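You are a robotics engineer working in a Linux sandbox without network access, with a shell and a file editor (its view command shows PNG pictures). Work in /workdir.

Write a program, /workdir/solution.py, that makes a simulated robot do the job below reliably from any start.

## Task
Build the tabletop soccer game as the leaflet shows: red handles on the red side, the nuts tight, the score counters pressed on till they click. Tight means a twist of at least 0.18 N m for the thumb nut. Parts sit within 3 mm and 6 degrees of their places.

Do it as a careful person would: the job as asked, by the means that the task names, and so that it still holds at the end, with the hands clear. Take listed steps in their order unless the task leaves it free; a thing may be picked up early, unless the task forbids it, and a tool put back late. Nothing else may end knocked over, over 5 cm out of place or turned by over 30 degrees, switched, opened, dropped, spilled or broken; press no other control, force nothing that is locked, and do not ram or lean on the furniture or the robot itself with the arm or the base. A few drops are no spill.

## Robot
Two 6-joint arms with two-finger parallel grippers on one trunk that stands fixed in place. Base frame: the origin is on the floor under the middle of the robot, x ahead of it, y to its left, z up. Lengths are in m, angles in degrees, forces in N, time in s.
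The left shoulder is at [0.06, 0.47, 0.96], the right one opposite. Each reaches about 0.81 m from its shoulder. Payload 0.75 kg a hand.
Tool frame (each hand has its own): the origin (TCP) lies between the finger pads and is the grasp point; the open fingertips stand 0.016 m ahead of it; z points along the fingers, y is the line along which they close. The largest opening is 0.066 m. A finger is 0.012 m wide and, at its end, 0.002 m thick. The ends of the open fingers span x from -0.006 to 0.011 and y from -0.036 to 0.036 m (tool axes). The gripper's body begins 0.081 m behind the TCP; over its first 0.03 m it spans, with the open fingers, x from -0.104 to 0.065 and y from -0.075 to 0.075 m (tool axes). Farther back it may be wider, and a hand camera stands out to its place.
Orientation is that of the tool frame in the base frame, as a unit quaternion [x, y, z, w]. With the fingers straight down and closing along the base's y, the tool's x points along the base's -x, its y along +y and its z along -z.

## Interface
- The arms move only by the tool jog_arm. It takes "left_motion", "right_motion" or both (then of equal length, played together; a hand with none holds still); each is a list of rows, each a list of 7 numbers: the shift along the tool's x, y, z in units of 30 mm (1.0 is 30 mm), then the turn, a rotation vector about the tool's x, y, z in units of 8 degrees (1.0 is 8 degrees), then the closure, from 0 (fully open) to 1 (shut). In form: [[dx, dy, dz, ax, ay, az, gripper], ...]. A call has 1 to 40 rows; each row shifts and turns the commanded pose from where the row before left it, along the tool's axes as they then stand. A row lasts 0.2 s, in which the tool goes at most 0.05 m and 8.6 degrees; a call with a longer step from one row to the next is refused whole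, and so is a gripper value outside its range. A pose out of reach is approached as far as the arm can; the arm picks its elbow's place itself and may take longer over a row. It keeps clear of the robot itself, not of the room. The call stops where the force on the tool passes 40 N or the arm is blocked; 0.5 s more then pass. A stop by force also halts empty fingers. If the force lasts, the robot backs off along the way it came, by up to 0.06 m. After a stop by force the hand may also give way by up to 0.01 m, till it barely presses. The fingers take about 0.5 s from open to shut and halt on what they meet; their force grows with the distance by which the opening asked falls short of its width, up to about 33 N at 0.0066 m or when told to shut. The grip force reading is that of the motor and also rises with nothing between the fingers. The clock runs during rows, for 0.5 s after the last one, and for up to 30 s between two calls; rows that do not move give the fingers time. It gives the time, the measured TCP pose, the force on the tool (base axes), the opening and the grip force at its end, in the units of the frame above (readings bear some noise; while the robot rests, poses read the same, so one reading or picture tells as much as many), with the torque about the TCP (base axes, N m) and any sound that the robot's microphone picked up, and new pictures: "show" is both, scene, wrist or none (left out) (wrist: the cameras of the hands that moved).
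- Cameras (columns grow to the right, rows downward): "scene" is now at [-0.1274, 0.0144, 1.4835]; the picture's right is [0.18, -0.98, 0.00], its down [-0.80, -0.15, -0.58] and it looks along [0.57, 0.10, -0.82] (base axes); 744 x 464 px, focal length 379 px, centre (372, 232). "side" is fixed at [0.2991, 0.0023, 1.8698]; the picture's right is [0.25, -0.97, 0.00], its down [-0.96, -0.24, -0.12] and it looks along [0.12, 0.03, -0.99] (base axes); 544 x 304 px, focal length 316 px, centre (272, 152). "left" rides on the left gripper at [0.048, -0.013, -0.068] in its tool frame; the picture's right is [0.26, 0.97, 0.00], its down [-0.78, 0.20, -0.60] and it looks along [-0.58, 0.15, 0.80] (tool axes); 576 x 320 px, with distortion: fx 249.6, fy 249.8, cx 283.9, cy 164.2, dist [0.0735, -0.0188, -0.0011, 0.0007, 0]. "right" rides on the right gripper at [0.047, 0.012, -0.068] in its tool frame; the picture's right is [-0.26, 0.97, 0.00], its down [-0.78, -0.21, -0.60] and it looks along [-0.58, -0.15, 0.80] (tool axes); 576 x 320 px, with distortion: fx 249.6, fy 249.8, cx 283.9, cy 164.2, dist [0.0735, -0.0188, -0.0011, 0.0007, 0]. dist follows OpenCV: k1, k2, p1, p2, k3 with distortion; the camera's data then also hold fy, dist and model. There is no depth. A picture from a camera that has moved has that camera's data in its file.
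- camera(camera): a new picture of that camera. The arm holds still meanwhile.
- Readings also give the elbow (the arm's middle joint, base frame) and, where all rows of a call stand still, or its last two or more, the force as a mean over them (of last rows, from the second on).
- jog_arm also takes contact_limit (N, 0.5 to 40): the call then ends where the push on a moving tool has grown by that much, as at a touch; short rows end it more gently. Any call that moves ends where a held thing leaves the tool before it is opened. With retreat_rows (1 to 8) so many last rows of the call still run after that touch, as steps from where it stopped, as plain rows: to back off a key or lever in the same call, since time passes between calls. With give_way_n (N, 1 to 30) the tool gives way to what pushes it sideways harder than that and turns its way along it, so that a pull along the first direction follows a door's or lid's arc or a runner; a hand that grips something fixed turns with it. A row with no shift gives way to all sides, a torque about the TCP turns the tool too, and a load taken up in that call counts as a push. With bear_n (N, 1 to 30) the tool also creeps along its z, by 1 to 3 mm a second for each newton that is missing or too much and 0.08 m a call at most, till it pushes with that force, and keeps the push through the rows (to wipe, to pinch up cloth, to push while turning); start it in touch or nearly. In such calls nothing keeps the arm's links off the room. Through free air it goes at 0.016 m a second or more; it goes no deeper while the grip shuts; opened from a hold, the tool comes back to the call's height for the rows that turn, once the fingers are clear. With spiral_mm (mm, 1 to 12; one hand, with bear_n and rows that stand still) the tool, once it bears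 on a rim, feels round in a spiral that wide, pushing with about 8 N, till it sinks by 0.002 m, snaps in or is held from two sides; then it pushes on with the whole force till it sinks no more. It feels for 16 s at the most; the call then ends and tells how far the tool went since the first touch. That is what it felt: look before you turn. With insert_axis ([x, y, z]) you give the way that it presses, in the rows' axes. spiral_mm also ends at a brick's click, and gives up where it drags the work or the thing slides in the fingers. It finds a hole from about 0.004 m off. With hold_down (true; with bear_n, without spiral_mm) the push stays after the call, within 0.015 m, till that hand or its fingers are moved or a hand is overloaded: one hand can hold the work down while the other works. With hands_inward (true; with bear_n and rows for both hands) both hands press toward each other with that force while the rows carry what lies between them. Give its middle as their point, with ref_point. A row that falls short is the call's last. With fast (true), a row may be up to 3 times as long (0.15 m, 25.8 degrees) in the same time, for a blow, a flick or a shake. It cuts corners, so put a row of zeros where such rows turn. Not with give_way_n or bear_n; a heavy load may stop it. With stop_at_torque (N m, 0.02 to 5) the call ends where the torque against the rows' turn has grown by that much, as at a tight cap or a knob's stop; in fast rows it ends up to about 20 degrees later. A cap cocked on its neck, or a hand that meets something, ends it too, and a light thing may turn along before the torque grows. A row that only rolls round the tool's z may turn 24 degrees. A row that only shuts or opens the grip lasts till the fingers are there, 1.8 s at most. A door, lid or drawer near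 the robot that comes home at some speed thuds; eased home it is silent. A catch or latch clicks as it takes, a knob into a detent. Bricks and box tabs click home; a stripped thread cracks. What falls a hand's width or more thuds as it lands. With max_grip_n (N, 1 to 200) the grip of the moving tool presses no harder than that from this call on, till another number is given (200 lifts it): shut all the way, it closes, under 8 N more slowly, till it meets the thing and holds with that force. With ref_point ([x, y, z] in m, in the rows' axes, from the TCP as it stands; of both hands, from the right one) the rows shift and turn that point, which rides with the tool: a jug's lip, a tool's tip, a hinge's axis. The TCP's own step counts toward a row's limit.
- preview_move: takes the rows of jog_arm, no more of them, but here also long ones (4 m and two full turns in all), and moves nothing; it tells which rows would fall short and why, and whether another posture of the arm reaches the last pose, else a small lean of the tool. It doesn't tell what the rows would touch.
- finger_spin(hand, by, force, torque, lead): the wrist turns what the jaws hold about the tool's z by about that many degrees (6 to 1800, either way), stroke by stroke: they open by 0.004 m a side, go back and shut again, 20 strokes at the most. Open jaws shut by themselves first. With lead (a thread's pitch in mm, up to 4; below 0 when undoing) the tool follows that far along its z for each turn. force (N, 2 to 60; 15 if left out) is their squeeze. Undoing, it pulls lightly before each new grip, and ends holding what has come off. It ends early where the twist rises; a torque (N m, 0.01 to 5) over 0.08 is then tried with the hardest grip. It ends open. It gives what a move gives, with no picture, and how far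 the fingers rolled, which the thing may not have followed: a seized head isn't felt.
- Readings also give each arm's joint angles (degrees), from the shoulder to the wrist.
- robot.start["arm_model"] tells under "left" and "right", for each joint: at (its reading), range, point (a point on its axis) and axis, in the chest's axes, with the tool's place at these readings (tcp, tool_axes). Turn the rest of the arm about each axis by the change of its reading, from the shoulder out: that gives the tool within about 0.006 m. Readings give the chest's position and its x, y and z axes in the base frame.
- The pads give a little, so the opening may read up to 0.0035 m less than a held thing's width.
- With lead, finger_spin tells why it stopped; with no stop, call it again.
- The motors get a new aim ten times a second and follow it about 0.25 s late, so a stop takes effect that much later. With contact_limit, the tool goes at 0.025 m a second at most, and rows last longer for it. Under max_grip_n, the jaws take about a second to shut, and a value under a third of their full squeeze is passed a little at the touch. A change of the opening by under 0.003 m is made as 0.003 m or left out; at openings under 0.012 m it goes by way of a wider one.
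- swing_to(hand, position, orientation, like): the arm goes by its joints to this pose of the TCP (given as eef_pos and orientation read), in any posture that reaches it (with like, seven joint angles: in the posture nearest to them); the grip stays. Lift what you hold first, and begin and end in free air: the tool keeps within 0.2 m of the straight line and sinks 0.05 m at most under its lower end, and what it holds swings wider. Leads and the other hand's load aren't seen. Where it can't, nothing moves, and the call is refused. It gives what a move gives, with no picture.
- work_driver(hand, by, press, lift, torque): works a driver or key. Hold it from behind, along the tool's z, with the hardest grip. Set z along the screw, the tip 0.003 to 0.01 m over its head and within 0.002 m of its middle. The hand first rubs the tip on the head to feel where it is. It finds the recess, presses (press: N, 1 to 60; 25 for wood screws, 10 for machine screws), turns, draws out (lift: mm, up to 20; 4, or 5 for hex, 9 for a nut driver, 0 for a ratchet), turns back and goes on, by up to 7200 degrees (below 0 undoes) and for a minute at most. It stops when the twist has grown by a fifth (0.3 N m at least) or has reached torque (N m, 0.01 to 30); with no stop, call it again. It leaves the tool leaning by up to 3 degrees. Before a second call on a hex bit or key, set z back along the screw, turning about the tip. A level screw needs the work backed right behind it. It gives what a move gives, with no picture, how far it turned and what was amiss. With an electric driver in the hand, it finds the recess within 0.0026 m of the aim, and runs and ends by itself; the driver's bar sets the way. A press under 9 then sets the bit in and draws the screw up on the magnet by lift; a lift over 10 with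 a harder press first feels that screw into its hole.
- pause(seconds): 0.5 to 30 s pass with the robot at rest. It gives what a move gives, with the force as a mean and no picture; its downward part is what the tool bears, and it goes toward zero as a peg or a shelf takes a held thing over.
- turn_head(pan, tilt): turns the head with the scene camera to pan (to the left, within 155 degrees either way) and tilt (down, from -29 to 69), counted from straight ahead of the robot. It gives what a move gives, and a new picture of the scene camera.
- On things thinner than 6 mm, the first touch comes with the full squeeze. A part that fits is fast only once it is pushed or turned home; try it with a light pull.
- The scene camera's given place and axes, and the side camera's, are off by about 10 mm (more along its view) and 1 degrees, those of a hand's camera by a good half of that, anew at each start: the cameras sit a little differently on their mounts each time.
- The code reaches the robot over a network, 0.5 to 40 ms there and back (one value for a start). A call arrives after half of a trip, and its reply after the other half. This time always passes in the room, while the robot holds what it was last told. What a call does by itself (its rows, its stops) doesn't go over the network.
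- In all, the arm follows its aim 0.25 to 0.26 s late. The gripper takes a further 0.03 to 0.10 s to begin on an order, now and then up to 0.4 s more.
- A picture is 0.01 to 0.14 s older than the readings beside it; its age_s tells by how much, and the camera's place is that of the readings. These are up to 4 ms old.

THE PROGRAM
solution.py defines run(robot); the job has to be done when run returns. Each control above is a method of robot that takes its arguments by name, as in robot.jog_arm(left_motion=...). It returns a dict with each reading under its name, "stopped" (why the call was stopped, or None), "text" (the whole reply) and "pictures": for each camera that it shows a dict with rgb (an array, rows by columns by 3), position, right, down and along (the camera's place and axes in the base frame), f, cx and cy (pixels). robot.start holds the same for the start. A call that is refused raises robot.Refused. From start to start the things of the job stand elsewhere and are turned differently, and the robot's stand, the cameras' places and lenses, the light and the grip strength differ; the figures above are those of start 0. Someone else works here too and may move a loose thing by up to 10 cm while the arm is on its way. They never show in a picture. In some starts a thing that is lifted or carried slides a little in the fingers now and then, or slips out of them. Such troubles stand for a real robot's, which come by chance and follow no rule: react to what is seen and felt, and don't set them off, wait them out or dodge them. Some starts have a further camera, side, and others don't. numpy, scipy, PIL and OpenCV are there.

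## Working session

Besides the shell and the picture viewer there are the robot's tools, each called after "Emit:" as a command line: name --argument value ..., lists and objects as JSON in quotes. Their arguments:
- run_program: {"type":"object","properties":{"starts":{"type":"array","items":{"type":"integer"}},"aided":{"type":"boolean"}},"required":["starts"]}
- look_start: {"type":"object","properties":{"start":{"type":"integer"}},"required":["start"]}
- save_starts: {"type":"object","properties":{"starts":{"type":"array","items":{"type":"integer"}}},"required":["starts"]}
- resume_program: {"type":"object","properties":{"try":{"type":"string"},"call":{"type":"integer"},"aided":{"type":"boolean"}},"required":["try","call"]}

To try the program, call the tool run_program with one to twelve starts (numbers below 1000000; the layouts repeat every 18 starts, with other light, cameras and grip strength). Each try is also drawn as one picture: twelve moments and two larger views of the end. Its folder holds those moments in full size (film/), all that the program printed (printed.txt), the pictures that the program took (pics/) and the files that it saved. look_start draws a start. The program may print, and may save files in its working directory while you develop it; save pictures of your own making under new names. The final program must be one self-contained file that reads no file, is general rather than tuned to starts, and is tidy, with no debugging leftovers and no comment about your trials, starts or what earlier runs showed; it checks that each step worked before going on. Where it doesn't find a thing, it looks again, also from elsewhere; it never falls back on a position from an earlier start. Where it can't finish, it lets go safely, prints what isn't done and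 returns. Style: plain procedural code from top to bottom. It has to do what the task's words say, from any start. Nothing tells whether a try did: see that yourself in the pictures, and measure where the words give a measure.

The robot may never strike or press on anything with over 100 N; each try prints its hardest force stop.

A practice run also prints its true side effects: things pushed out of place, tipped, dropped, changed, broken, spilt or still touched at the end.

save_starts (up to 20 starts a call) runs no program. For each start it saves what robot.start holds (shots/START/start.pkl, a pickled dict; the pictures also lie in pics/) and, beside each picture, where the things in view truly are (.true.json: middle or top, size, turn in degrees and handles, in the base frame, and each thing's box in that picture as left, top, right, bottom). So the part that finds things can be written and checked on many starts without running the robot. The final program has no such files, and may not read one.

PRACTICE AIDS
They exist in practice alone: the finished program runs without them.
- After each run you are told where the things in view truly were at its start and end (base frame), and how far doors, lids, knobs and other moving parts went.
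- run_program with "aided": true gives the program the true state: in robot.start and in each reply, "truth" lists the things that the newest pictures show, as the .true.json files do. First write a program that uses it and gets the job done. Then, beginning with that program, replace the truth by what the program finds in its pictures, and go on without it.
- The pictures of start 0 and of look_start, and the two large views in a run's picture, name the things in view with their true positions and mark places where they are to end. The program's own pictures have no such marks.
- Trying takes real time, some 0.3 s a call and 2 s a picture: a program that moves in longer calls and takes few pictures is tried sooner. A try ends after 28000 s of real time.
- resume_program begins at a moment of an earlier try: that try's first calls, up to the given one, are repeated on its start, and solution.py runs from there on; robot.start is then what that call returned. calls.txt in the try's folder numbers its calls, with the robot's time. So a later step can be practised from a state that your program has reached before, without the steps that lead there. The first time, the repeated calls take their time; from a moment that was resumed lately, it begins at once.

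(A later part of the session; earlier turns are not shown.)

```bash
cd /workdir && cat src/h_planning.py src/i_handling.py
```

```text
# ---------------------------------------------------------------- ways to hold the parts, and where they belong

X, Y, Z = np.eye(3)
HOP_COST = 2.5
KEY_POINTS = dict(goal=[(6, 35, 58), (6, -35, 58), (35, 0, 60)], rod=[(0, 81, 0), (0, -81, 0), (0, 0, -5)], rail=[(125, 0, 6), (-125, 0, 6)],
                  nut=[(0, 0, 4), (0, 0, 15)], counter=[(0, 17, 5), (0, -17, 5), (0, 0, 20)])


def fan(centre, closing, approach, leans, width, depth, extra=0.0, fitting=np.inf, rolls=(0, 180)):
    """Grasps that close through `centre`, leaning about that line, with the tips `depth` mm past it.
    Each is the tool's pose, the width, a cost, and a further cost for fitting the part with it."""
    frame = pose(np.array(centre) * MM, np.c_[np.cross(closing, approach), closing, approach])
    tools = frame @ turn("y", np.array(leans))[:, None] @ turn("z", np.array(rolls)) @ shift(-2.5 * MM, 0, (depth - 16) * MM)
    return [(G, width * MM, extra, fitting) for G in tools.reshape(-1, 4, 4)]


def nut_grasp(lean):
    """The nut lies on the wrist's axis, and the fingertips' low corner stays over the rail."""
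    return shift(z=(9.5 + 7.5 * np.sin(np.abs(lean) * DEG)) * MM) @ pointing(0, lean) @ shift(z=-11 * MM)


def grasps_of(thing):
    kind, some, every = thing["kind"], range(-50, 51, 10), range(0, 360, 10)
    if kind == "goal":
        grasps = fan((19, 0, 60), X, -Z, some, 38, 9, fitting=0) + fan((19, 0, 68), Y, -Z, range(-30, 31, 10), 40, 1, 1)
        for s in (1, -1):
            grasps += fan((19, s * 33, 45), X, -s * Y, some, 38, 7, 0.5) + fan((19, s * 33, 12), X, Z, some, 38, 5, 1)
            grasps += fan((6, s * 35.5, 25), Y, X, some, 9, 6, 2.5)
    elif kind == "rod":
        middle = 0 if "striker" in thing["name"] else -29
        grasps = [g for R in turn("y", np.arange(-105, 106, 15))[:, :3, :3] for lean in range(-30, 31, 10)
                  for g in fan((0, middle - lean / 5, 0), R @ X, R @ -Z, [lean], 8, 4, fitting=0)]
    elif kind == "rail":
        grasps = [g for x in (0, 25, 50, 75) for g in fan((x, 0, 6), Y, -Z, some, 20, 3, (x / 100) ** 2)]
        grasps += fan((0, 3, 6), Z, -Y, some, 12, 3) + fan((125, 0, 6), Y, -Z, (15, 20, 25, 30), 20, 3.5, fitting=0, rolls=[180])
    elif kind == "nut":
        grasps = fan((0, 0, 9.5), Y, -Z, every, 27, 5) + fan((0, 0, 9.5), Y, -Z, every, 27, 1.5, 0.7)
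        grasps += fan((0, 0, 9.5), Y, -Z, (45, 50, 55, 125, 130, 135), 27, -1.5, 2.5)
        grasps += [(nut_grasp(lean), 27 * MM, 0, (lean / 15) ** 2) for lean in range(-25, 26, 5)]
    else:
        grasps = fan((0, 0, 12), Y, -Z, every, 60, 3.5, 0.7) + fan((0, 0, 7), X, -Z, some, 16, 4, fitting=0)
        grasps += [g for y in (-25, 25) for g in fan((0, y, 14), Z, X, some, 28, 4, 2)]
    return [np.array(column) for column in zip(*grasps)]


def symmetries_of(thing):
    """The poses that leave the part looking the same."""
    turns = turn("z", np.arange(0, 360, dict(nut=15, rail=180, counter=180).get(thing["kind"], 360)))
    return np.vstack([turns, turns @ shift(z=12 * MM) @ turn("x", 180)]) if thing["kind"] == "rail" else turns


def seats_of(thing):
    """Where the leaflet puts such a part, in the box's frame."""
    kind, red = thing["kind"], thing["name"].startswith("red")
    if kind == "rail":
        return [shift(0, y, 68 * MM) for y in STUDS[:2, 1]]
    if kind == "nut":
        return [shift(x, y, 80 * MM) for x, y, _ in STUDS]
    if kind == "rod":
        return [turn("z", 0 if red else 180) @ shift((32 if "striker" in thing["name"] else -95) * MM, 0, 56 * MM)]
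    goal = turn("z", 180 if red else 0) @ shift(125 * MM, 0, 10 * MM)
    return [goal if kind == "goal" else goal @ shift(19 * MM, 0, 64 * MM)]


def free_seats(thing):
    taken = [other["seat"] for other in THINGS.values() if other["fitted"] and other["kind"] == thing["kind"]]
    return [seat for seat in seats_of(thing) if not any(np.allclose(seat, other) for other in taken)]


def seating(thing):
    """The free seat that the part is nearest to, and how far (mm) the part is from it: across, and above."""
    points, options = np.array(KEY_POINTS[thing["kind"]]) * MM, []
    for seat in free_seats(thing):
        for miss in (apply(thing["T"], points) - apply(THINGS["box"]["T"] @ seat @ symmetries_of(thing), points)) / MM:
            options.append((length(miss).max(), seat, length(miss[:, :2]).max(), miss[np.abs(miss[:, 2]).argmax(), 2]))
    return min(options, key=lambda option: option[0])[1:]


# ---------------------------------------------------------------- choosing a hand, a grasp and a place to set down

def awkwardness(hand, tools, width, maps):
    """For each tool pose the arm's strain there and above it, the hand's lean and the nearness of things; infinite if it can't be had."""
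    steep, cant = -tools[:, 2, 2], np.abs(tools[:, 2, 1])
    cost = np.full(len(tools), np.inf)
    k = (steep > 0.4) & (cant < 0.75)
    cost[k] = strain(hand, tools[k]) / 2 + 2 * (1 - steep[k]) + (cant[k] / 0.45) ** 2 + letdown_cost(tools[k])
    k = np.isfinite(cost)
    cost[k] += np.minimum(strain(hand, raised(tools[k], 0.04)), 4) / 2
    cost[k] += np.interp(gap(maps[2], tools[k], BODY_POINTS), [-0.005, 0.003, 0.015], [100, 2, 0])
    k = cost < 20
    fingers = fingers_at(min(width + 0.008, OPEN))
    cost[k] += np.interp(gap(maps[0], tools[k], fingers), [-0.012, -0.003, 0.001], [12, 4, 0])
    cost[k] += ramp(gap(maps[1], tools[k], fingers), 0, -0.003)
    return np.where(cost < 20, cost, np.inf)


def grasp_costs(hand, thing, poses, maps):
    """For each pose of the part and each grasp: the cost, and the part's equivalent pose at which it is least."""
    grasps, widths, _, _ = grasps_of(thing)
    variants = poses[:, None] @ symmetries_of(thing)
    cost = np.zeros(variants.shape[:2] + widths.shape)
    for width in np.unique(widths):
        for first in range(0, len(poses), 10):
            tools = variants[first:first + 10, :, None] @ grasps[widths == width]
            cost[first:first + 10, :, widths == width] = awkwardness(hand, tools.reshape(-1, 4, 4), width, maps).reshape(tools.shape[:3])
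    return cost.min(1), cost.argmin(1), variants


def rest_places(thing, maps):
    """Level spots with room for the part: the poses to let go at, the poses it then comes to rest in, and their costs."""
    kind, box, level = thing["kind"], THINGS["box"]["T"], np.eye(4)
    turns = dict(goal=[level, turn("x", 86), turn("x", -86)], rod=[turn("y", 90), turn("y", -90)], rail=[level],
                 nut=[level, turn("y", 90)], counter=[level, turn("y", 90)])[kind]
    spots = apply(box, np.mgrid[-20:21, -20:21, :1].reshape(3, -1).T * 0.027) * [1, 1, 0]
    spots = spots[(np.abs(spots[:, 0] - STATE["front"] - 0.19) < 0.16) & (np.abs(spots[:, 1] - box[1, 3]) < 0.4)]
    lowest = -widened(-heights_of(others(thing)), 2)
    yaws = turn("z", yaw_of(box) + np.arange(0, 30 if kind == "nut" else 360, 30))
    places = []
    for rank, rest in enumerate(resting(thing["model"], turns)):
        rest = shift(*-apply(rest, thing["middle"])[:2]) @ rest
        size = np.abs(apply(rest, thing["corners"])).max(0) * [1, 1, 0]
        footprint = np.mgrid[-1:1:(size[0] // 0.006 + 2) * 1j, -1:1:(size[1] // 0.006 + 2) * 1j, :1].reshape(3, -1).T * size
        frames = (pose(spots)[:, None] @ yaws).reshape(-1, 4, 4)
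        top = -gap(maps[1], frames, footprint)
        good = top - lowest[cells_of(apply(frames, 0.4 * footprint))].min(1) < 2 * MM
        good &= apply(frames, footprint)[..., 0].min(1) > STATE["front"] + 0.01
        good &= (top < TABLE + 11 * MM) | ((np.abs(top - TABLE - 80 * MM) < MM) & (kind in ("nut", "counter")) & (rank == 0))
        frames, top = frames[good], top[good]
        cost = 0.5 * (top - lowest[cells_of(apply(frames, footprint))].min(1) > 3 * MM) + 0.5 * (rank > 0)
        appeal = np.abs(frames[:, 1, 3]) + frames[:, 0, 3] - 2 * top + np.random.default_rng(len(STATE["letdowns"])).exponential(0.15, len(top))
        for k in np.argsort(appeal)[:(25 if kind == "nut" else 90) // (1 + (rank > 0))]:
            T = raised(frames[k], top[k]) @ rest
            places.append((T, T, cost[k]))
            if kind == "rail":
                places.append((raised(T, 9 * MM) @ turn("x", 45), T, cost[k] + 1))
    return places


def seat_places(thing, maps):
    """The free seats, as places. A rod may also go in with its players raised, at the cost of turning it down afterwards."""
    places = [(THINGS["box"]["T"] @ seat, None, 0.0) for seat in free_seats(thing)]
    for spin in (-90, -60, -30, 30, 60, 90) if thing["kind"] == "rod" else ():
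        T = places[0][0] @ turn("y", spin)
        if gap(maps[0], raised(T, 0.03)[None], thing["corners"])[0] > 0:
            places.append((T, None, HOP_COST + abs(spin) / 20))
    return places


def plan_hop(thing, with_rests=(False, True)):
    """The first hop on the easiest way to a free seat: its cost to the end, hand, grasp, and the part's pose before and after;
    also the least cost of taking the part in any way."""
    maps, (grasps, widths, extra, fitting) = obstacles(thing), grasps_of(thing)
    start = raised(thing["T"], np.clip(-gap(heights_of(fixtures()), thing["T"][None], thing["corners"])[0], 0, 2.5 * MM))
    first = {hand: grasp_costs(hand, thing, start[None], maps) for hand in HANDS}
    places = seat_places(thing, maps)
    seats = len(places)
    for resting_too in with_rests:
        if resting_too:
            places += rest_places(thing, maps)
        ends, costs = np.array([end[0] for end in places]), np.array([end[2] for end in places])
        setting = {hand: grasp_costs(hand, thing, ends, maps) for hand in HANDS}
        for hand in HANDS:
            setting[hand][0][:seats] += fitting
        after = [next((j for j, other in enumerate(places) if other[0] is end[1]), 0) for end in places]
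        to_go = np.where(np.arange(len(places)) < seats, costs, np.inf)
        for _ in range(4):
            onward = {hand: setting[hand][0] + to_go[:, None] + extra for hand in HANDS}
            again = np.min([(setting[hand][0] + onward[hand].min(0)).min(1) for hand in HANDS], 0)[after]
            to_go[seats:] = (again + HOP_COST + costs)[seats:]
        total = {hand: first[hand][0][0] + onward[hand] for hand in HANDS}
        hand = min(HANDS, key=lambda hand: total[hand].min())
        k, g = np.unravel_index(total[hand].argmin(), total[hand].shape)
        if total[hand][k, g] < HOP_COST + 0.5:
            break
    (_, spin_before, before), (_, spin_after, later) = first[hand], setting[hand]
    return dict(cost=total[hand][k, g], hand=hand, grasp=grasps[g], width=widths[g], before=before[0, spin_before[0, g]],
                after=later[k, spin_after[k, g]], last=k < seats, taking=min(cost.min() for cost, _, _ in first.values()))


# ---------------------------------------------------------------- picking up and setting down

PADS = np.array([2.5, 0, 12]) * MM
SHOVE = 0.03


def headroom(tool, width, least):
    """The tool's pose drawn back along the fingers, at least so far, till they are clear of everything."""
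    tools = tool @ shift(z=-np.arange(least, 0.16, 2 * MM))
    return tools[np.r_[gap(obstacles()[1], tools[:-1], fingers_at(width)) > 0.008, True].argmax()]


def finger_room(thing, tool, width):
    """The opening at which the fingers pass the part and its neighbours best."""
    heights = obstacles(thing)[1]
    openings = np.minimum(width + np.array([0.02, 0.016, 0.012, 0.008]), OPEN)
    return max(openings, key=lambda opened: min(round(gap(heights, tool[None], fingers_at(opened))[0], 3), 0))


def take_hold(thing, hop):
    """Looks once more from close above the part, and shuts the fingers on it."""
    hand, grasp, width = hop["hand"], hop["grasp"], hop["width"]
    park(other_hand(hand))
    set_opening(hand, OPEN)
    travel(hand, headroom(hop["before"] @ grasp, OPEN, 0.025))
    view = wrist_view(hand)
    T, score = way_round(view, thing, *measure(view, thing, hop["before"], doubt(thing, hop["before"], 2), blockers(others(thing))))
    turned = length(nudge_between(hop["before"], T)[3:])
    print("  hover", round(score, 2), nudge_between(hop["before"], T).round(1))  # DEV
    keep(view, "hover " + thing["name"], [(thing, T)])  # DEV
    if score < least_score(thing) - 0.1 * (turned < 8) or turned > 60:
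        thing["checked"] = False
        raise RuntimeError("it isn't where it was")
    thing["T"], tool = T, T @ grasp
    opened = finger_room(thing, tool, width)
    set_opening(hand, opened)
    settle(hand, headroom(tool, opened, 0.012), 1)
    glide(hand, tool, 4 * MM, free=False)
    print("  down", nudge_between(tool, tool_pose(hand)).round(1), STATE["reply"][hand + "_ft_force"])  # DEV
    if (tool_pose(hand) - tool)[2, 3] > 4.5 * MM:
        raise RuntimeError("the fingers don't get down beside it")
    ARMS[hand]["grip"] = inverse(tool_pose(hand)) @ T
    ARMS[hand]["grip"][1, 3] = inverse(grasp)[1, 3]
    set_opening(hand, 0)
    print("  shut", opening(hand), STATE["reply"][hand + "_ft_force"])  # DEV
    if abs(opening(hand) - width + 0.001) > 0.003:
        raise RuntimeError("the fingers haven't closed on it")
    ARMS[hand].update({"holds": thing, "may carry": False})
    thing["T"] = None


def lift(hand):
    glide(hand, raised(tool_pose(hand), 0.025), 6 * MM)


def hover_for(thing, tools, width):
    """Brings the hand that does it best over the easiest of these poses. Gives the hand and that pose."""
    maps = obstacles(thing)
    costs = {hand: awkwardness(hand, tools, width, maps) for hand in HANDS}
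    hand = min(HANDS, key=lambda hand: costs[hand].min())
    if not np.isfinite(costs[hand].min()):
        raise RuntimeError("no hand reaches it")
    park(other_hand(hand))
    travel(hand, raised(tools[costs[hand].argmin()], 0.025))
    return hand, tools[costs[hand].argmin()]


def best_shove(thing):
    """The short push from the side after which the part is easiest to take:
    its direction, the pose from which the shut fingertips give it, and what that and taking the part cost."""
    maps, with_it = obstacles(thing), obstacles()
    corners, ways = apply(thing["T"], thing["corners"]), apply(turn("z", np.arange(0, 360, 30)), X)
    ends = pose(SHOVE * ways) @ thing["T"]
    taking = np.min([grasp_costs(hand, thing, raised(ends, 2 * MM), maps)[0].min(1) for hand in HANDS], 0).clip(0, 20)
    tracks = corners + SHOVE * np.linspace(0.4, 1, 4)[:, None, None, None] * ways[:, None]
    blocked = (maps[0][cells_of(tracks)] > corners[:, 2].min() + 6 * MM).mean((0, 2))
    off_table = tracks[..., 0].min((0, 2)) < STATE["front"] + 0.01
    spots = middle_of(thing) + ways * (((corners - middle_of(thing)) @ ways.T).min(0)[:, None] - 9 * MM)
    spots[:, 2] = np.maximum(maps[0][cells_of(spots)], corners[:, 2].min()) + 5 * MM
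    heading, tilt, roll = (g.ravel() for g in np.meshgrid(range(0, 360, 30), range(0, 51, 10), range(0, 360, 90)))
    tools = pose(spots)[:, None] @ pointing(heading, tilt, roll) @ shift(-2.5 * MM, 0, -16 * MM)
    effort = np.min([awkwardness(hand, tools.reshape(-1, 4, 4), 0, with_it).reshape(tools.shape[:2])
                     + strain(hand, pose(SHOVE * ways)[:, None] @ tools) for hand in HANDS], 0)
    cost = taking + 40 * blocked + 100 * off_table + effort.min(1) / 2 + (spots[:, 2] > corners[:, 2].max() - 3 * MM) * 100
    k = cost.argmin()
    return ways[k], tools[k, effort[k].argmin()], cost[k]


def shove(thing, way, tool):
    """Pushes a part that the fingers can't get round a little way along its support."""
    hand, tool = hover_for(thing, tool[None], 0)
    set_opening(hand, 0.004)
    settle(hand, raised(tool, 0.015), 1)
    glide(hand, tool, 4 * MM, free=False)
    glide(hand, pose((SHOVE + 5 * MM) * way) @ tool, 4 * MM, free=False)
    thing.update(T=pose(SHOVE * way) @ thing["T"], checked=False)
    lift(hand)


def look_in_hand(hand, view):
    """Measures how the part sits between the fingers."""
    arm, thing = ARMS[hand], ARMS[hand]["holds"]
    expected = view["tool"] @ arm["grip"]
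    spread = np.kron(np.eye(2), view["tool"][:3, :3])
    spread[:3, 3:] = np.cross(view["tool"][:3, :3].T, expected[:3, 3] - apply(view["tool"], PADS)).T * DEG / MM
    T, score = measure(view, thing, expected, spread * [2, 0.5, 2, 1, 3, 0.8], blockers(fixtures()))
    print("  in hand", round(score, 2), nudge_between(arm["grip"], inverse(view["tool"]) @ T).round(1), end="")  # DEV
    keep(view, "hand " + thing["name"], [(thing, T)])  # DEV
    if score < least_score(thing) - 0.2 or opening(hand) < 0.003:
        return False
    arm["grip"] = inverse(view["tool"]) @ T
    return True


def tool_for(hand, T):
    """The tool's pose that puts the held part at T."""
    return T @ inverse(ARMS[hand]["grip"])


def let_go(hand, T):
    """Opens the fingers a little, so that the part stays at T, and draws them up."""
    arm, thing = ARMS[hand], ARMS[hand]["holds"]
    relax(hand)
    opened = finger_room(thing, tool_pose(hand), opening(hand))
    arm["holds"], thing["T"] = None, T
    if thing["kind"] in FACES:
        thing["facing"] = 0.15 * T[:3, FACES[thing["kind"]][0]]
    set_opening(hand, opened)
    glide(hand, headroom(tool_pose(hand), opened, 0.02), 6 * MM)


def set_down(hand, T):
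    """Sets the part down at a resting place."""
    travel(hand, tool_for(hand, raised(T, 0.015)))
    look_in_hand(hand, wrist_view(hand))
    settle(hand, tool_for(hand, raised(T, 5 * MM)), 1)
    left = feel(hand, tool_for(hand, T)[2, 3] - 4 * MM, give=2, step=1.5)
    print("  set down", round(left, 1))  # DEV
    let_go(hand, T)


def put_aside(hand):
    """Sets the held part down wherever that is easiest."""
    thing, maps = ARMS[hand]["holds"], obstacles()
    poses = (np.array([end[1] for end in rest_places(thing, maps)])[:, None] @ symmetries_of(thing)).reshape(-1, 4, 4)
    cost = awkwardness(hand, tool_for(hand, poses), opening(hand), maps) + 3 * length(poses[:, :3, 3] - tool_pose(hand)[:3, 3])
    if np.isfinite(cost.min()):
        return set_down(hand, poses[cost.argmin()])
    feel(hand, TABLE, give=3, step=3)
    let_go(hand, held_pose(hand))


def free_hand(hand):
    """After a mishap: sets down what the hand still holds, or notes where it may have fallen, and draws the hand clear."""
    arm, thing = ARMS[hand], ARMS[hand]["holds"]
    regain_aim(hand)
    if thing is not None:
        thing["checked"] = False
        set_opening(hand, 0)
        if opening(hand) > 0.003 and arm["may carry"]:
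            arm["may carry"] = False
            return put_aside(hand)
        T = held_pose(hand)
        arm["holds"], thing["T"] = None, raised(T, -max(gap(heights_of(others()), T[None], thing["corners"])[0], 0))
    relax(hand)
    set_opening(hand, opening(hand) + 0.01)
    glide(hand, headroom(tool_pose(hand), OPEN, 0), 6 * MM)
```

```bash
cd /workdir && cat src/j_fitting.py
```

```text
# ---------------------------------------------------------------- fitting parts

ENTRY = dict(goal=58 * MM, rod=16 * MM, rail=21 * MM, nut=9 * MM, counter=7 * MM)  # height over the seat at the first touch
RAIL_HOLE = np.array([125, 0, 0]) * MM
TIGHT, WRIST_FRICTION = 0.18, 0.04  # N m


def past_part(hand, view):
    """The view with a blank where the held part is."""
    arm, mask = ARMS[hand], np.zeros(view["hidden"].shape, np.uint8)
    for corners in arm["holds"]["model"]["corners"]:
        shade(view, mask, apply(inverse(arm["mount"]) @ arm["grip"], corners), 1)
    return dict(view, hidden=view["hidden"] | (cv2.dilate(mask, np.ones((7, 7))) > 0), layers={0: view["layers"][0]})


def sight_box(view, mm):
    """Measures the box, which may be `mm` off, in a picture from close above it."""
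    box = THINGS["box"]
    T, score = measure(view, box, box["T"], np.diag([mm, mm, 0.5 * mm, 0.15 * mm, 0.15 * mm, 0.3 * mm]), blockers(others(box)))
    print("  box", round(score, 2), nudge_between(box["T"], T).round(1))  # DEV
    keep(view, "box", [(box, T)])  # DEV
    if score < least_score(box) - 0.15:
        box["checked"] = False
        raise RuntimeError("the box isn't where it was")
    place(box, T)
    return T


def sight(hand, seat, mm):
    """Measures the held part and the box in one picture. Gives the pose of the seat."""
    thing, view = ARMS[hand]["holds"], wrist_view(hand)
    if not look_in_hand(hand, view):
        raise RuntimeError("it has slipped in the fingers")
    view = past_part(hand, view)
    T = sight_box(view, mm)
    if thing["kind"] == "counter":
        goal = THINGS[thing["name"].replace("counter", "goal")]
        G, score = measure(view, goal, goal["T"], np.diag([1, 1, 0.5, 0.2, 0.2, 0.5]) * mm / 2, blockers(fixtures(goal)))
        print("  goal", round(score, 2), nudge_between(goal["T"], G).round(1))  # DEV
        goal.update(T=G, seat=inverse(T) @ G)
        T = G @ inverse(seats_of(goal)[0])
    return T @ seat


def line_up(hand, seat):
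    """Holds the part over its seat and measures both. Gives the pose of the seat."""
    entry = ENTRY[ARMS[hand]["holds"]["kind"]]
    travel(hand, tool_for(hand, raised(THINGS["box"]["T"] @ seat, entry + 0.045)))
    glide(hand, tool_for(hand, raised(sight(hand, seat, 3), entry + 0.02)))
    return sight(hand, seat, 1.5)


def enter(hand, seat, depth, play, lead=np.zeros(3), sounding=False):
    """Lowers the part's point `lead` by `depth` mm into its seat, where it has so many mm of play along and across the box.
    Where it stands up on the rim, it is tried again beside the spots that failed. Gives the pose of the seat.
    A picture may be some mm off along its line of sight. With `sounding`, touches on the rim show by how much: two, if it is much."""
    T, entry, axes = line_up(hand, seat), ENTRY[ARMS[hand]["holds"]["kind"]], THINGS["box"]["T"][:3, :3]
    ray = (tool_for(hand, T) @ ARMS[hand]["mount"] - T)[:3, 3] @ axes
    spots = np.mgrid[-4:4.1:0.25, -4:4.1:0.25, :1].reshape(3, -1).T
    spot = 3.5 * sounding * np.cross(UP, ray) / length(ray[:2])
    landings, bias, stray, leeway = [], np.zeros(3), np.zeros(3), 3 * sounding
    for _ in range(20):
        rim = tool_for(hand, pose(axes @ (spot + bias - stray) * MM) @ raised(T, entry))
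        settle(hand, raised(rim, (3 + leeway) * MM), 0.8)
        feel(hand, rim[2, 3] - (depth + 2 + 2 * (sounding and not landings)) * MM, first=4)
        stray[:2] += 0.3 * ((apply(held_pose(hand), lead) - apply(T, lead)) @ axes / MM - spot - bias)[:2]
        T = sight(hand, seat, 1)
        landings.append((apply(held_pose(hand), lead) - apply(raised(T, entry), lead)) @ axes / MM)
        if sounding:
            *lower, highest = sorted(landed[2] for landed in landings)
            bias = ray / ray[2] * np.clip(highest, -1.5, min(max([0.8] + lower) + 0.7, 6))
            leeway = np.clip(highest - bias[2], 0, 3)
        landed = landings[-1] - bias
        print("  try", spot[:2].round(1), "landed", landed.round(1), "bias", bias.round(1), nudge_between(T, held_pose(hand))[3:].round(1))  # DEV
        if -landed[2] > depth - 1.5 * (not sounding and length(landed[:2] / play) < 0.7):
            return T
        hope = np.exp(-length(spots) / 0.6)
        for landed in landings - bias:
            hope *= 1 + (9 if -landed[2] > depth else -0.85) * np.exp(-0.5 * np.square((spots - landed)[:, :2] / play).sum(1))
        spot = spots[cv2.GaussianBlur(hope.reshape(33, 33), (0, 0), 2.5).argmax()]
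        relax(hand)
        glide(hand, raised(tool_pose(hand), (3 - min(landed[2], 0)) * MM))
    raise RuntimeError("it doesn't go in")


def push_home(hand, T):
    """Lowers a part that has entered its seat as far as it goes, and lets go of it."""
    left = feel(hand, tool_for(hand, T)[2, 3] - 5 * MM, give=3.5, step=3)
    print("  home", round(left - 5, 1), nudge_between(T, held_pose(hand)).round(1))  # DEV
    let_go(hand, T)


def fit_goal(hand, seat):
    push_home(hand, enter(hand, seat, 4.5, (0.45, 0.9)))


def centre_rod(hand, seat):
    """Slides and turns the gripped rod in its slots till its players stand in the middle, and lets go of it."""
    for _ in range(5):
        T = sight(hand, seat, 1.5)
        miss = nudge_between(raised(T, 1.5 * MM), held_pose(hand))
        print("  centre", miss.round(1))  # DEV
        if length(miss[:2]) < 1.2 and miss[2] < 2.5 and length(miss[3:]) < 6:
            break
        glide(hand, tool_for(hand, raised(T, 1.5 * MM)), 4 * MM, free=False)
    let_go(hand, T)


def fit_rod(hand, seat):
    enter(hand, seat, 7, (2, 9))
    centre_rod(hand, seat)


def fit_rail(hand, seat):
    """The hole between the fingers goes over its stud first. Then the far end is lowered."""
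    def tipped(lift):
        return pose(RAIL_HOLE) @ turn("y", lift / 250 / DEG) @ pose(-RAIL_HOLE)

    T = enter(hand, seat @ tipped(12), 4.5, (0.8, 0.8), RAIL_HOLE) @ inverse(tipped(12))
    drift = (apply(held_pose(hand), RAIL_HOLE) - apply(T, RAIL_HOLE)) * [0.5, 0.5, 0]
    glide(hand, tool_for(hand, pose(drift) @ raised(T, ENTRY["rail"] - 7 * MM) @ tipped(-1)), free=False)
    push_home(hand, sight(hand, seat, 1))


def drop_rail_end(rail, seat):
    """One end of the rail lies on top of its stud. The fingers close on it there, which centres it, and let it drop."""
    box = THINGS["box"]
    high = max(apply(rail["T"], [RAIL_HOLE, -RAIL_HOLE]), key=lambda hole: hole[2])
    end = np.sign(apply(inverse(box["T"]), high)[0]) * RAIL_HOLE / MM + (0, 0, 27)
    grasps = np.array([G for G, *_ in fan(end, Y, -Z, range(-30, 31, 10), 20, 3)])
    hand, tool = hover_for(rail, box["T"] @ seat @ grasps, 0.02)
    set_opening(hand, 0.044)
    tool = inverse(box["T"]) @ tool
    tool = sight_box(wrist_view(hand), 2) @ tool
    settle(hand, tool)
    set_opening(hand, 0)
    set_opening(hand, 0.034)
    rail.update(T=box["T"] @ seat, checked=False)
    lift(hand)


def stroke_for(hand, T, grasp):
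    """The tool's poses along the longest clockwise turn that the arm can give a nut that stands at T."""
    tools = pose(T[:3, 3]) @ turn("z", np.arange(360, -360, -3.9)) @ grasp
    bounds = np.flatnonzero(np.diff(np.r_[0, strain(hand, tools) < 0.85, 0])).reshape(-1, 2)
    first, last = max(bounds, key=lambda pair: pair[1] - pair[0], default=(0, 0))
    spare = max(last - first - 80, 0) // 2
    return tools[first + spare:last - spare][:80]


def twist(hand):
    """The clockwise torque that the wrist gives, less its own friction."""
    return -np.dot(STATE["reply"][hand + "_wrist_torque"], read_pose(hand)[:3, 2]) - WRIST_FRICTION


def give_stroke(hand, tools):
    """Turns the gripped nut, bearing lightly on it, until the twist rises. The first steps are short, and go on
    while the nut resists. Gives the twist that it has borne twice in those steps."""
    relax(hand)
    path = joints_for(hand, raised(tools, -1.2 * MM)) - joints_for(hand, tools[0]) + read_joints(hand)
    twists, borne = [], 0.0
    for k in range(1, min(9, len(path))):
        follow({hand: path[k:k + 1]}, rest=False, free=False)
        twists.append(twist(hand))
        borne = sorted([0.0] + twists)[-2]
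        if borne > 1.5 * TIGHT or (k > 2 and max(twists[-3:]) < TIGHT / 2):
            break
    for q in path[len(twists) + 2:][::-4][::-1] if borne < TIGHT else ():
        follow({hand: [q]}, rest=False, free=False)
        twists.append(twist(hand))
        if twists[-1] - min(twists[-3:]) > 0.1 or length((arm_pose(hand, q) - read_pose(hand))[:2, 3]) > 4.5 * MM:
            break
    print("    stroke", len(tools), "borne %.2f" % borne, *(np.array(twists) * 100).round().astype(int), "|", opening(hand), nudge_between(arm_pose(hand, ARMS[hand]["planned"]), read_pose(hand)).round(1))  # DEV
    relax(hand)
    return borne


def fit_nut(hand, seat):
    """Sets the nut on its stud, with the camera facing the box, and gives it a first turn."""
    box, nut = THINGS["box"], ARMS[hand]["holds"]
    tools = stroke_for(hand, box["T"] @ seat, inverse(ARMS[hand]["grip"]))
    if len(tools):
        starts = tools[:max(len(tools) - 16, 1)]
        facing = starts[:, :3, 0] @ box["T"][:3, :3] @ seat[:3, 3] / length(seat[:2, 3])
        tools = tools[np.argmax(facing - 2 * np.minimum(strain(hand, raised(starts, 0.05)), 2)):]
        seat = seat @ turn("z", yaw_of(tools[0] @ ARMS[hand]["grip"]) - yaw_of(box["T"] @ seat))
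    enter(hand, seat, 1.8, (0.6, 0.6), sounding=True)
    relax(hand)
    T = held_pose(hand)
    ARMS[hand]["holds"] = None
    nut.update(T=T, started=True, facing=0.2 * UP)
    tools = pose(T[:3, 3]) @ turn("z", -3.9 * np.arange(len(tools))) @ pose(-T[:3, 3]) @ tool_pose(hand)
    tools = tools[np.logical_and.accumulate(np.isfinite(strain(hand, tools)))]
    if len(tools):
        give_stroke(hand, tools)
    set_opening(hand, 0.038)
    lift(hand)


def screw_down(nut, seat):
    """Runs the nut down its stud stroke by stroke, until it has borne more twist than is asked for in two grips running."""
    options = [(hand, lean, len(stroke_for(hand, nut["T"], nut_grasp(lean)))) for hand in HANDS for lean in range(0, 31, 5)]
    hand, lean, steps = max(options, key=lambda option: min(option[2], 60) - 0.7 * option[1] - 100 * (option[2] < 14)
                            - length(middle_of(nut) - shoulder(option[0])))
    if steps < 8:
        raise RuntimeError("its stud is out of reach")
    park(other_hand(hand))
    set_opening(hand, 0.038)
    travel(hand, raised(stroke_for(hand, nut["T"], nut_grasp(lean))[0], 0.025))
    turned, heights, twists = 0, [], [0, 0, 0]
    while not nut["fast"] and len(heights) < 45:
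        view = wrist_view(hand)
        T, score = measure(view, nut, nut["T"], np.diag([2, 2, 1, 1, 1, 0.01]), (), (1, 2))
        keep(view, "spin", [(nut, T)])  # DEV
        print("  nut", hand, lean, round(score, 2), show(T))  # DEV
        nut["T"], tools = T, stroke_for(hand, T, nut_grasp(lean))
        if score < least_score(nut) - 0.25 or len(tools) < 6:
            raise RuntimeError("it isn't where it was")
        heights.append((T - THINGS["box"]["T"] @ seat)[2, 3] / MM)
        if turned > 1200 and heights[-1] > max(2.5, heights[1] - turned / 900 + 0.5):
            nut["started"] = False
            raise RuntimeError("it doesn't take the thread")
        settle(hand, tools[0], 1.2)
        set_opening(hand, 0)
        twists.append(give_stroke(hand, tools))
        nut["fast"] = min(twists[-2:]) > 1.15 * TIGHT or min(twists[-4:]) > TIGHT
        set_opening(hand, 0.038)
        reached = length(joints_for(hand, tools) - read_joints(hand)).argmin()
        turned += 3.9 * reached
        if not nut["fast"]:
            follow({hand: joints_for(hand, tools[:reached + 1:4][::-1])}, rest=False, free=False)
    lift(hand)


def press(hand, counter, step):
    """Pushes down on the counter, harder and harder, until it is heard to click."""
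    start = tool_pose(hand)
    ARMS[hand]["planned"] = read_joints(hand)
    try:
        for down in np.arange(step, 40, step):
            if "snap" not in STATE["heard"] and STATE["reply"][hand + "_ft_force"][2] < 36:
                follow({hand: [joints_for(hand, raised(start, -down * MM))]}, rest=False, free=False)
                print("    press", down, STATE["reply"][hand + "_ft_force"], ((tool_pose(hand) - start)[:3, 3] / MM).round(1))  # DEV
    except RuntimeError:
        regain_aim(hand)
    counter["fast"] = "snap" in STATE["heard"]


def fit_counter(hand, seat):
    STATE["heard"] = ""
    T = enter(hand, seat, 2.2, (0.6, 0.6), sounding=True)
    press(hand, ARMS[hand]["holds"], 2)
    let_go(hand, T)


def press_on(counter):
    """Presses a counter that stands on its pegs home from above, with the fingertips astride its beads."""
    hand, tool = hover_for(counter, counter["T"] @ np.array([G for G, *_ in fan((0, 0, 26.5), X, -Z, range(-20, 21, 5), 0, 0)]), 0)
    set_opening(hand, 0.006)
    settle(hand, raised(tool, 4 * MM))
    STATE["heard"] = ""
    press(hand, counter, 4)
    relax(hand)
    lift(hand)


FITTERS = dict(goal=fit_goal, rod=fit_rod, rail=fit_rail, nut=fit_nut, counter=fit_counter)
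```

```bash
cd /workdir && cat src/e_seeing.py
```

```text
# ---------------------------------------------------------------- finding things

TABLE_RIM = 12 * MM
LEAST_FIT = dict(box=0.4, tray=0.45, goal=0.52, rod=0.3, rail=0.45, counter=0.33, nut=0.43)  # in the head's camera
LEAST_SCORE = dict(box=1.05, tray=0.9, goal=1.2, rod=1.0, rail=1.2, counter=1.0, nut=1.36)   # in a hand's camera
FACES = dict(goal=(0, "z"), nut=(2, "x"))  # the axis that tells the part's front, and that of the half turn which reverses it


def nearest_blur(pixels):
    return min((1, 2, 4, 8), key=lambda blur: abs(np.log(blur / pixels)))


def without_others(view, thing):
    """The view with blanks for the other loose things, and for whatever has the thing's colour on the fixed ones."""
    blank = np.zeros(view["hidden"].shape, np.uint8)
    for other in fixtures(thing) + loose(thing):
        for colour, corners in zip(other["model"]["colours"], other["model"]["corners"]):
            if other["kind"] != "tray" or thing["kind"] == "tray":
                shade(view, blank, apply(inverse(view["T"]) @ other["T"], corners), int(colour == thing["colour"] or not is_fixture(other)))
    layers(view, 1)
    return dict(view, hidden=view["hidden"] | (blank > 0), layers={0: view["layers"][0]})


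def guesses(view, thing, spots):
    """Rough poses at which the thing might rest with its anchor over one of the spots, best first."""
    eye, grain = inverse(view["T"]), thing["grain"] * MM
    hiding = [(other["model"], eye @ other["T"]) for other in fixtures(thing)]
    distance = np.median(apply(eye, spots)[:, 2])
    blur = nearest_blur(0.7 * grain * view["K"][0, 0] / distance)
    coloured = layers(view, blur)[thing["colour"]]
    if thing["kind"] == "tray":
        coloured = cv2.dilate(coloured, np.ones((6 * blur, 6 * blur)))
    found = []
    for rank, rest in enumerate(thing["rests"]):
        anchor = apply(rest, thing["anchor"])
        seeds = spots + UP * anchor[2]
        seeds = seeds[at_pixels(coloured, project(view, apply(eye, seeds))) > 64]
        seeds = seeds[in_sight(view, apply(eye, seeds + UP * 3 * MM), hiding if thing["kind"] != "tray" else ())]
        radius = length(apply(rest, thing["corners"])[:, :2] - anchor[:2]).max()
        count = int(np.ceil(30 * DEG * radius / (1.5 * grain)))
        fine_turns = (np.arange(count) - (count - 1) / 2) * 30 / count
        regions = np.floor(seeds[:, :2] / (0.3 * distance)) @ [1, 1000]
        for region in np.unique(regions):
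            group = seeds[regions == region]
            for yaw in range(0, 360, 30):
                about = turn("z", yaw) @ shift(*-anchor) @ rest
                pattern = template(view, thing["model"], eye @ pose(group.mean(0)) @ about, most=50)
                if pattern is not None:
                    poses = (pose(group)[:, None] @ turn("z", fine_turns) @ about).reshape(-1, 4, 4)
                    fit = rating(view, pattern, eye @ poses, blur)
                    found.append((fit.max(), poses[fit.argmax()], 0.03 * (rank > 0)))
    return [(T, handicap) for _, T, handicap in sorted(found, key=lambda item: item[2] - item[0])]


def find(view, thing, near=None, within=0.04):
    """Poses at which the thing fits the picture, anywhere on the table or near a point, each with its fit; the best first."""
    grain, eye = thing["grain"] * MM, inverse(view["T"])
    spots = np.mgrid[STATE["front"]:STATE["front"] + 0.5:grain, STATE["right"] + 0.03:STATE["left"] - 0.03:grain, :1].reshape(3, -1).T
    spots[:, 2] = heights_of(fixtures(thing))[cells_of(spots)]
    if near is not None:
        spots = spots[length((spots - near)[:, :2]) < within]
    spots = spots[in_sight(view, apply(eye, spots + UP * 0.02), ())]
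    if not len(spots):
        return []
    view = without_others(view, thing)
    tried, found = [], []
    for T, handicap in guesses(view, thing, spots):
        outline_points = apply(T, thing["corners"])
        if len(tried) < 8 and all(np.abs(outline_points - before).max() > 2.5 * grain for before in tried):
            tried.append(outline_points)
            spread = doubt(thing, T, 0.7 * thing["grain"])
            spread[2] *= min(1, 0.2 / (view["T"][2, 3] - TABLE))
            T, fit = search(view, thing["model"], T, spread, blockers(fixtures(thing)), tries=300)
            found.append((T, fit - handicap))
    found.sort(key=lambda item: -item[1])
    if thing["kind"] == "box" and found and found[0][1] > 0:
        T, fit = found[0]
        ends = [T, T @ turn("z", 180)]
        found = [(max(ends, key=lambda T: T[:3, 0] @ STATE["blue end"] if "blue end" in STATE else match(view, thing["model"], T, (), 1500)), fit)]
    return found


def match(view, model, T, hiding, most=400):
    """How well the solid at T fits the picture."""
    eye = inverse(view["T"])
    pattern = template(view, model, eye @ T, [(m, eye @ B) for m, B in hiding], most)
    return 0.0 if pattern is None else float(rating(view, pattern, (eye @ T)[None], 1)[0])


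def measure(view, thing, T, spread, hiding, widths=(0.6, 1, 1, 1, 1.5, 2, 3)):
    """The thing's pose near T by a close picture, and a score: the fit plus the share of its edges that are met."""
    model, random, results = thing["model"], np.random.default_rng(0), []
    for width in (0, *widths):
        wider = spread * max(width, 1)
        start = search(view, model, nudged(T, 0.6 * width * spread @ random.standard_normal(6)), wider, hiding)[0] if width else T
        found, met, _ = refine([view], model, start, wider, hiding, expected=T)
        score, surprise = match(view, model, found, hiding) + met, length(np.linalg.solve(spread, nudge_between(T, found)))
        results.append((score - 0.02 * surprise, found, score))
    return max(results, key=lambda result: result[0])[1:]


def least_score(thing):
    """What a close picture has to score. The bar sinks for a thing that keeps being missed."""
    return LEAST_SCORE[thing["kind"]] - 0.04 * min(thing["misses"], 5)


def sample_points(thing, T):
    marks = thing["model"]["p"]
    return apply(T, marks[np.linspace(0, len(marks) - 1, 24).astype(int)])


def share_shown(view, thing, T):
    """The share of the thing at T that the picture shows from near enough."""
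    eye = inverse(view["T"])
    points = apply(eye, sample_points(thing, T))
    hiding = [(other["model"], eye @ other["T"]) for other in others(thing) if thing["kind"] not in ("box", "tray")]
    return np.mean(in_sight(view, points, hiding) & (length(points) < 0.3 + length(thing["corners"] - thing["middle"]).max()))


def is_another(view, thing, T):
    """Whether what is seen at T is rather another part of the same kind."""
    for other in THINGS.values():
        if other is not thing and other["kind"] == thing["kind"] and other["colour"] == thing["colour"]:
            if other["checked"] and other["T"] is not None and length(middle_of(other) - middle_of(thing, T)) < 0.013:
                return True
            if thing["kind"] == "rod" and match(view, other["model"], T, ()) > match(view, thing["model"], T, ()) + 0.03:
                return True
    return False


def way_round(view, thing, T, score):
    """A goal that is turned round, or a nut upside down, looks much the same, so the pictures' votes on that are added up.
    Gives the likelier of the two poses and its score."""
    if thing["kind"] not in FACES or score < least_score(thing) - 0.25:
        return T, score
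    face, axis = FACES[thing["kind"]]
    twin = T @ pose(thing["anchor"]) @ turn(axis, 180) @ pose(-thing["anchor"])
    twin, twin_score = measure(view, thing, twin, doubt(thing, twin, 2), blockers(others(thing)), (1,))
    facing = thing["facing"] + (score - twin_score) * T[:3, face]
    thing["facing"] = facing * min(1, 0.2 / (length(facing) + 1e-9))
    if abs(score - twin_score) < 0.1 or facing @ T[:3, face] < 0: print("    way round", thing["name"], round(score, 2), round(twin_score, 2), facing @ T[:3, face] >= 0)  # DEV
    return (T, score) if facing @ T[:3, face] >= 0 else (twin, twin_score)


def recognise(view, thing, near, within):
    """Measures the thing where it was, or else searches the close picture round a point. Notes it if it is there; gives the score."""
    hiding, results = blockers(others(thing)), [(None, 0.0)]
    enough = 0.25 if is_fixture(thing) else 0.6

    def consider(T, mm, widths):
        spread = doubt(thing, T, mm)
        if is_fixture(thing):
            T, spread = levelled(T), np.diag([mm, mm, 1, 0.3, 0.3, 0.3 * mm])
        T, score = measure(view, thing, T, spread, hiding, widths)
        if not is_another(view, thing, T):
            results.append((T, score * ramp(share_shown(view, thing, T), 0, enough)))

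    if thing["T"] is not None:
        consider(thing["T"], 2 if thing["checked"] else 5, (1, 2))
    if results[-1][1] < least_score(thing) + (0.1 if thing["checked"] else 0.3 if thing["kind"] == "box" else 9):
        if thing["kind"] == "tray" and thing["T"] is not None:
            consider(thing["T"] @ turn("z", 180), 5, (1, 2))
        else:
            for T, _ in find(view, thing, near, within):
                consider(T, 2, (1,))
        if thing["kind"] == "rod" and THINGS["box"]["T"] is not None:
            T = THINGS["box"]["T"] @ seats_of(thing)[0]
            if length((apply(T, thing["anchor"]) - near)[:2]) < within:
                consider(T, 5, (1, 2))
    T, score = way_round(view, thing, *max(results, key=lambda result: result[1]))
    if score > least_score(thing):
        if not thing["checked"] or length(middle_of(thing, T) - middle_of(thing)) > 0.005: print("    seen", thing["name"], round(score, 2), show(T), "" if thing["T"] is None else ((middle_of(thing, T) - middle_of(thing)) / MM).round())  # DEV
        place(thing, T)
        thing["checked"] = True
    return score


def forget(thing):
    if thing["T"] is not None: print("    forget", thing["name"], show(thing["T"]))  # DEV
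    place(thing, None)
    thing["checked"] = False


def take_in(view, *but):
    """Brings what is known up to date with a close picture: things that it should show, and things that are missing."""
    centre = on_plane(view, [view["K"][0, 2], 100], TABLE)
    for thing in THINGS.values():
        if thing["fitted"] or any(thing is other for other in but):
            continue
        if thing["T"] is not None and share_shown(view, thing, thing["T"]) > (0.3 if is_fixture(thing) else 0.7):
            score = recognise(view, thing, apply(thing["T"], thing["anchor"]), 0.035)
            if score < least_score(thing) - 0.25:
                thing["checked"] = False
                if not is_fixture(thing):
                    forget(thing)
        if thing["T"] is None:
            recognise(view, thing, centre, 0.18)


def find_table(view):
    """Notes the table's near and side edges, where the bright top gives way to the dark below."""
    spots = np.moveaxis(np.mgrid[0.1:0.7:2 * MM, -0.9:1.1:2 * MM, TABLE:TABLE + 1], 0, -1)[:, :, 0]
    grey = between_pixels(view["rgb"], project(view, apply(inverse(view["T"]), spots))).min(2)
    ahead = np.median(grey[:, 275:700], 1)
    front = np.argmax((ahead[10:] - ahead[:-10])[:190]) + 5
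    across = np.median(grey[front + 10:front + 110], 0)
    rise = across[10:] - across[:-10]
    STATE.update(front=spots[front, 0, 0] + TABLE_RIM, right=spots[0, np.argmax(rise[:330]) + 5, 1],
                 left=spots[0, np.argmin(rise[700:]) + 705, 1])


def scene_view():
    """A new picture of the head's camera, which stays aimed at the table."""
    view = view_of(STATE["robot"].camera(camera="scene")["pictures"]["scene"])
    view["T"] = STATE.get("head camera", view["T"])
    view["white"] = white_of([view])
    return view


def correct_head_camera(view):
    """Corrects the given pose of the head's camera by the box, whose pose the hands' cameras have measured."""
    box = THINGS["box"]
    spread = np.diag([8, 8, 8, 0.8, 0.8, 0.8])
    spread[:3, 3:] = np.cross(np.eye(3), box["T"][:3, 3] - view["T"][:3, 3]).T * 0.8 * DEG / MM
    seen, _ = (find(view, box, box["T"][:3, 3], 0.07) or [(box["T"], 0)])[0]
    seen, _ = search(view, box["model"], pose(seen[:3, 3], box["T"][:3, :3]), spread / 4)
    seen, _, _ = refine([view], box["model"], seen, spread, expected=box["T"])
    STATE["head camera"] = view["T"] = box["T"] @ inverse(seen) @ view["T"]


def survey(view, things):
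    """Searches a picture of the whole table for these things."""
    for thing in things:
        forget(thing)
        for T, fit in find(view, thing)[:1]:
            if fit > LEAST_FIT[thing["kind"]]:
                place(thing, levelled(T) if is_fixture(thing) else T)
```

```bash
cd /workdir && cat src/d_parts.py | sed -n 95,210p; cat probe2.py
```

```text
    """A thing shows `colour` at its point `anchor`, and is searched for on a grid of `grain` mm. T is its pose, once seen.
    It is `checked` once a hand's camera has seen it there, `fast` when tight or clicked home, and `fitted` when its step is done."""
    corners = np.vstack(model["corners"])
    THINGS[name] = dict(name=name, kind=kind, model=model, colour=COLOURS.index(colour), anchor=np.array(anchor) * MM, grain=grain,
                        rests=rests, corners=corners, middle=(corners.min(0) + corners.max(0)) / 2, T=None,
                        checked=False, fast=False, fitted=False, misses=0, facing=0.15 * UP * (kind == "nut"))


def list_things():
    THINGS.clear()
    level = np.eye(4)
    add_thing("box", "box", box_solid(), "green", (0, 0, 10), 12, [level])
    add_thing("board", "tray", board_solid(), "tan", (0, 0, 8), 14, [level])
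    add_thing("rack", "tray", rack_solid(), "tan", (0, -110, 8), 14, [level])
    for colour in ("red", "blue"):
        model = goal_solid(colour)
        add_thing(colour + " goal", "goal", model, colour, (19, 0, 61), 6,
                  resting(model, [level, turn("y", 90), turn("y", -90), turn("x", 86), turn("x", -86)]))
    for role, players in (("striker", (-30, 30)), ("keeper", (0,))):
        for colour in ("red", "blue"):
            model = rod_solid(colour, players)
            add_thing("%s %s rod" % (colour, role), "rod", model, colour, (0, -130, 0), 6,
                      [shift(z=50 * MM)] + resting(model, [turn("x", 14), turn("y", 90), turn("y", -90)]))
    for number in (1, 2):
        model = rail_solid()
        add_thing("rail %d" % number, "rail", model, "brown", (0, 0, 6), 6, resting(model, [level, turn("x", 90)]))
    for colour in ("red", "blue"):
        model = counter_solid(colour)
        add_thing(colour + " counter", "counter", model, colour, (0, 0, 20), 4, resting(model, [level, turn("y", 90), turn("y", 180)]))
    for number in (1, 2, 3, 4):
        model = nut_solid()
        add_thing("nut %d" % number, "nut", model, "black", (0, 0, 9), 4, resting(model, [turn("y", a) for a in (0, 22, 42, 90, 180)]))


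def middle_of(thing, T=None):
    return apply(thing["T"] if T is None else T, thing["middle"])


def levelled(T):
    return shift(*T[:2, 3], TABLE) @ turn("z", yaw_of(T))


def others(*but):
    """The things whose places on the table are known."""
    return [thing for thing in THINGS.values() if thing["T"] is not None and not any(thing is b for b in but)]


def is_fixture(thing):
    return thing["fitted"] or thing["kind"] in ("box", "tray")


def fixtures(*but):
    return [thing for thing in others(*but) if is_fixture(thing)]


def loose(*but):
    return [thing for thing in others(*but) if not is_fixture(thing)]


def place(thing, T):
    """Notes a new pose of the thing (None: it is lost). What is fitted to the box goes along with it."""
    thing["T"] = T
    if thing["kind"] == "box":
        if T is not None:
            STATE["blue end"] = T[:3, 0]
        for part in THINGS.values():
            if part["fitted"]:
                part["T"] = None if T is None else T @ part["seat"]


def blockers(things):
    return [(thing["model"], thing["T"]) for thing in things]


def doubt(thing, T, mm):
    """A spread for the thing's pose (a matrix): shifts, and turns about its own axes, that move it by about `mm`."""
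    radii = np.array([length(np.delete(thing["corners"] - thing["middle"], k, 1)).max() for k in range(3)])
    spread = np.eye(6) * mm
    most = dict(nut=(20, 20, 0.1), rail=(4, 20, 20)).get(thing["kind"], 20)
    spread[3:, 3:] = T[:3, :3] * np.minimum(mm * MM / radii / DEG, most)
    return spread


# ---------------------------------------------------------------- a map of heights over the table

CELL = 2 * MM
MAP_CORNER, MAP_SIZE = np.array([0.1, -0.8]), (400, 850)


def cells_of(points):
    index = np.rint((points[..., :2] - MAP_CORNER) / CELL).astype(int)
    return index[..., 0].clip(0, MAP_SIZE[0] - 1), index[..., 1].clip(0, MAP_SIZE[1] - 1)


def heights_of(things):
    heights = np.full(MAP_SIZE, TABLE, np.float32)
    for thing in things:
        if thing.get("mapped") is not thing["T"]:
            i, j = cells_of(apply(thing["T"], thing["corners"]))
            patch = np.s_[i.min():i.max() + 1, j.min():j.max() + 1]
            spots = MAP_CORNER + CELL * np.moveaxis(np.mgrid[patch], 0, -1)
            above = np.r_[middle_of(thing)[:2], TABLE + 20]
            rays = np.c_[(spots.reshape(-1, 2) - above[:2]) / 20, -np.ones(spots[..., 0].size)]
            depth = np.concatenate([cast(thing["model"], shift(*-above) @ thing["T"], part)[0] for part in np.array_split(rays, len(rays) // 2000 + 1)])
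            thing.update(mapped=thing["T"], patch=patch, top=(above[2] - depth).reshape(spots.shape[:2]))
        heights[thing["patch"]] = np.maximum(heights[thing["patch"]], thing["top"])
    return heights


def widened(heights, mm):
    size = 2 * round(mm * MM / CELL) + 1
    return cv2.dilate(heights, cv2.getStructuringElement(cv2.MORPH_ELLIPSE, (size, size)))


# ======== development harness
import pickle,os,time,glob,traceback
np.set_printoptions(precision=2,suppress=True,linewidth=200)
CAP=[5600]
class Spy:
    def __init__(s,robot):
        import sys; sys.stdout=open('log.txt','a',buffering=1); s.r=robot; s.start=robot.start; s.Refused=robot.Refused; s.n=0; s.truth={}
    def __getattr__(s,name):
        def f(**k):
            r=getattr(s.r,name)(**k); s.n+=1
            e=extra(r)
            if r.get('clock',0)>CAP[0]: raise TimeoutError('dev cap')
            for t in r.get('truth',[]):
                c=np.array(t.get('centre',t.get('top',[0,0,0]))); L=s.truth.setdefault(t['name'],[])
                held=any(a['holds'] and length(c-np.array(r[h+'_eef_pos']))<0.16 and t['name'].split()[-1][:3] in a['holds']['name'] for h,a in ARMS.items())
                if L and not held and min(length(c-p) for p in L)>0.004: print('   TRUE',s.n,t['name'],c,t.get('yaw'),t.get('tilt'),'moved %.0f'%(1000*min(length(c-p) for p in L)))
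                if not held and (not L or min(length(c-p) for p in L)>0.004): L.append(c)
            if name not in('jog_arm','camera','swing_to','turn_head') or r.get('stopped') or any(w in ' '.join(e).lower() for w in ('sound','heard','click','thud','spiral','left the','short')) or 'bear_n' in k:
                print('   [%d %s]'%(s.n,name),[l[:110] for l in e if not l.startswith('stops so far')])
            return r
        return f
def extra(r): return [l for l in r['text'].split('\n') if l and not l.startswith(('left','right','chest','head','clock','It is shown'))]
def strip(): return {n:{k:t[k] for k in t if k in('T','fitted','seat','checked','fast','misses','started','facing')} for n,t in THINGS.items()}
def checkpoint(tag):
    n=STATE['robot'].n
    pickle.dump(({h:dict(a,holds=a['holds'] and a['holds']['name']) for h,a in ARMS.items()},{k:v for k,v in STATE.items() if k not in('robot','reply')},strip(),n),open('ck_%s.pkl'%tag,'wb')); open('ck.txt','a').write('%s %s\n'%(tag,mark(STATE['reply'])))
    print('== checkpoint',tag,'call',n,'clock',STATE['reply'].get('clock'),'cpu %.0f'%time.process_time())
def restore(robot,path):
    a,s,t,n=pickle.load(open(path,'rb')); list_things(); STATE.clear(); STATE.update(heard='',letdowns=[]); STATE.update(s,robot=robot,reply=robot.start); robot.n=n
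    for k in t: THINGS[k].update(t[k])
    for h in a: ARMS[h]=dict(a[h],holds=a[h]['holds'] and THINGS[a[h]['holds']])
KEEP=[0]
def keep(view,tag,items=()):
    KEEP[0]+=1; print(' v%d'%KEEP[0],end='' if tag.startswith('hand') else '\n')
    pickle.dump((dict(view,layers={},hidden=np.packbits(view['hidden']),rgb=cv2.imencode('.jpg',view['rgb'].astype(np.uint8),[1,97])[1]),[(t['name'],T) for t,T in items],strip()),open('view_%03d_%s.pkl'%(KEEP[0],tag.replace(' ','_')),'wb'))
def show(T): return '(%.1f %.1f %.1f yaw %.1f tilt %.1f)'%(*T[:3,3]*1000,yaw_of(T),np.degrees(np.arccos(np.clip(T[2,2],-1,1))))
def tiltof(T): return round(np.degrees(np.arccos(min(1,-T[2,2]))))
def load(f):
    v,items,st=pickle.load(open(f,'rb'))
    if v['rgb'].ndim<3: v['rgb']=cv2.imdecode(v['rgb'],1); v['hidden']=np.unpackbits(v['hidden'])[:v['rgb'][...,0].size].reshape(v['rgb'].shape[:2])>0
    v['rgb']=v['rgb'].astype(np.float32); return v,items,st
def mark(r): return ('%.3f %.3f '%(r['left_eef_pos'][0],r['right_eef_pos'][1]))+'%.3f'%r['left_eef_pos'][2]
```

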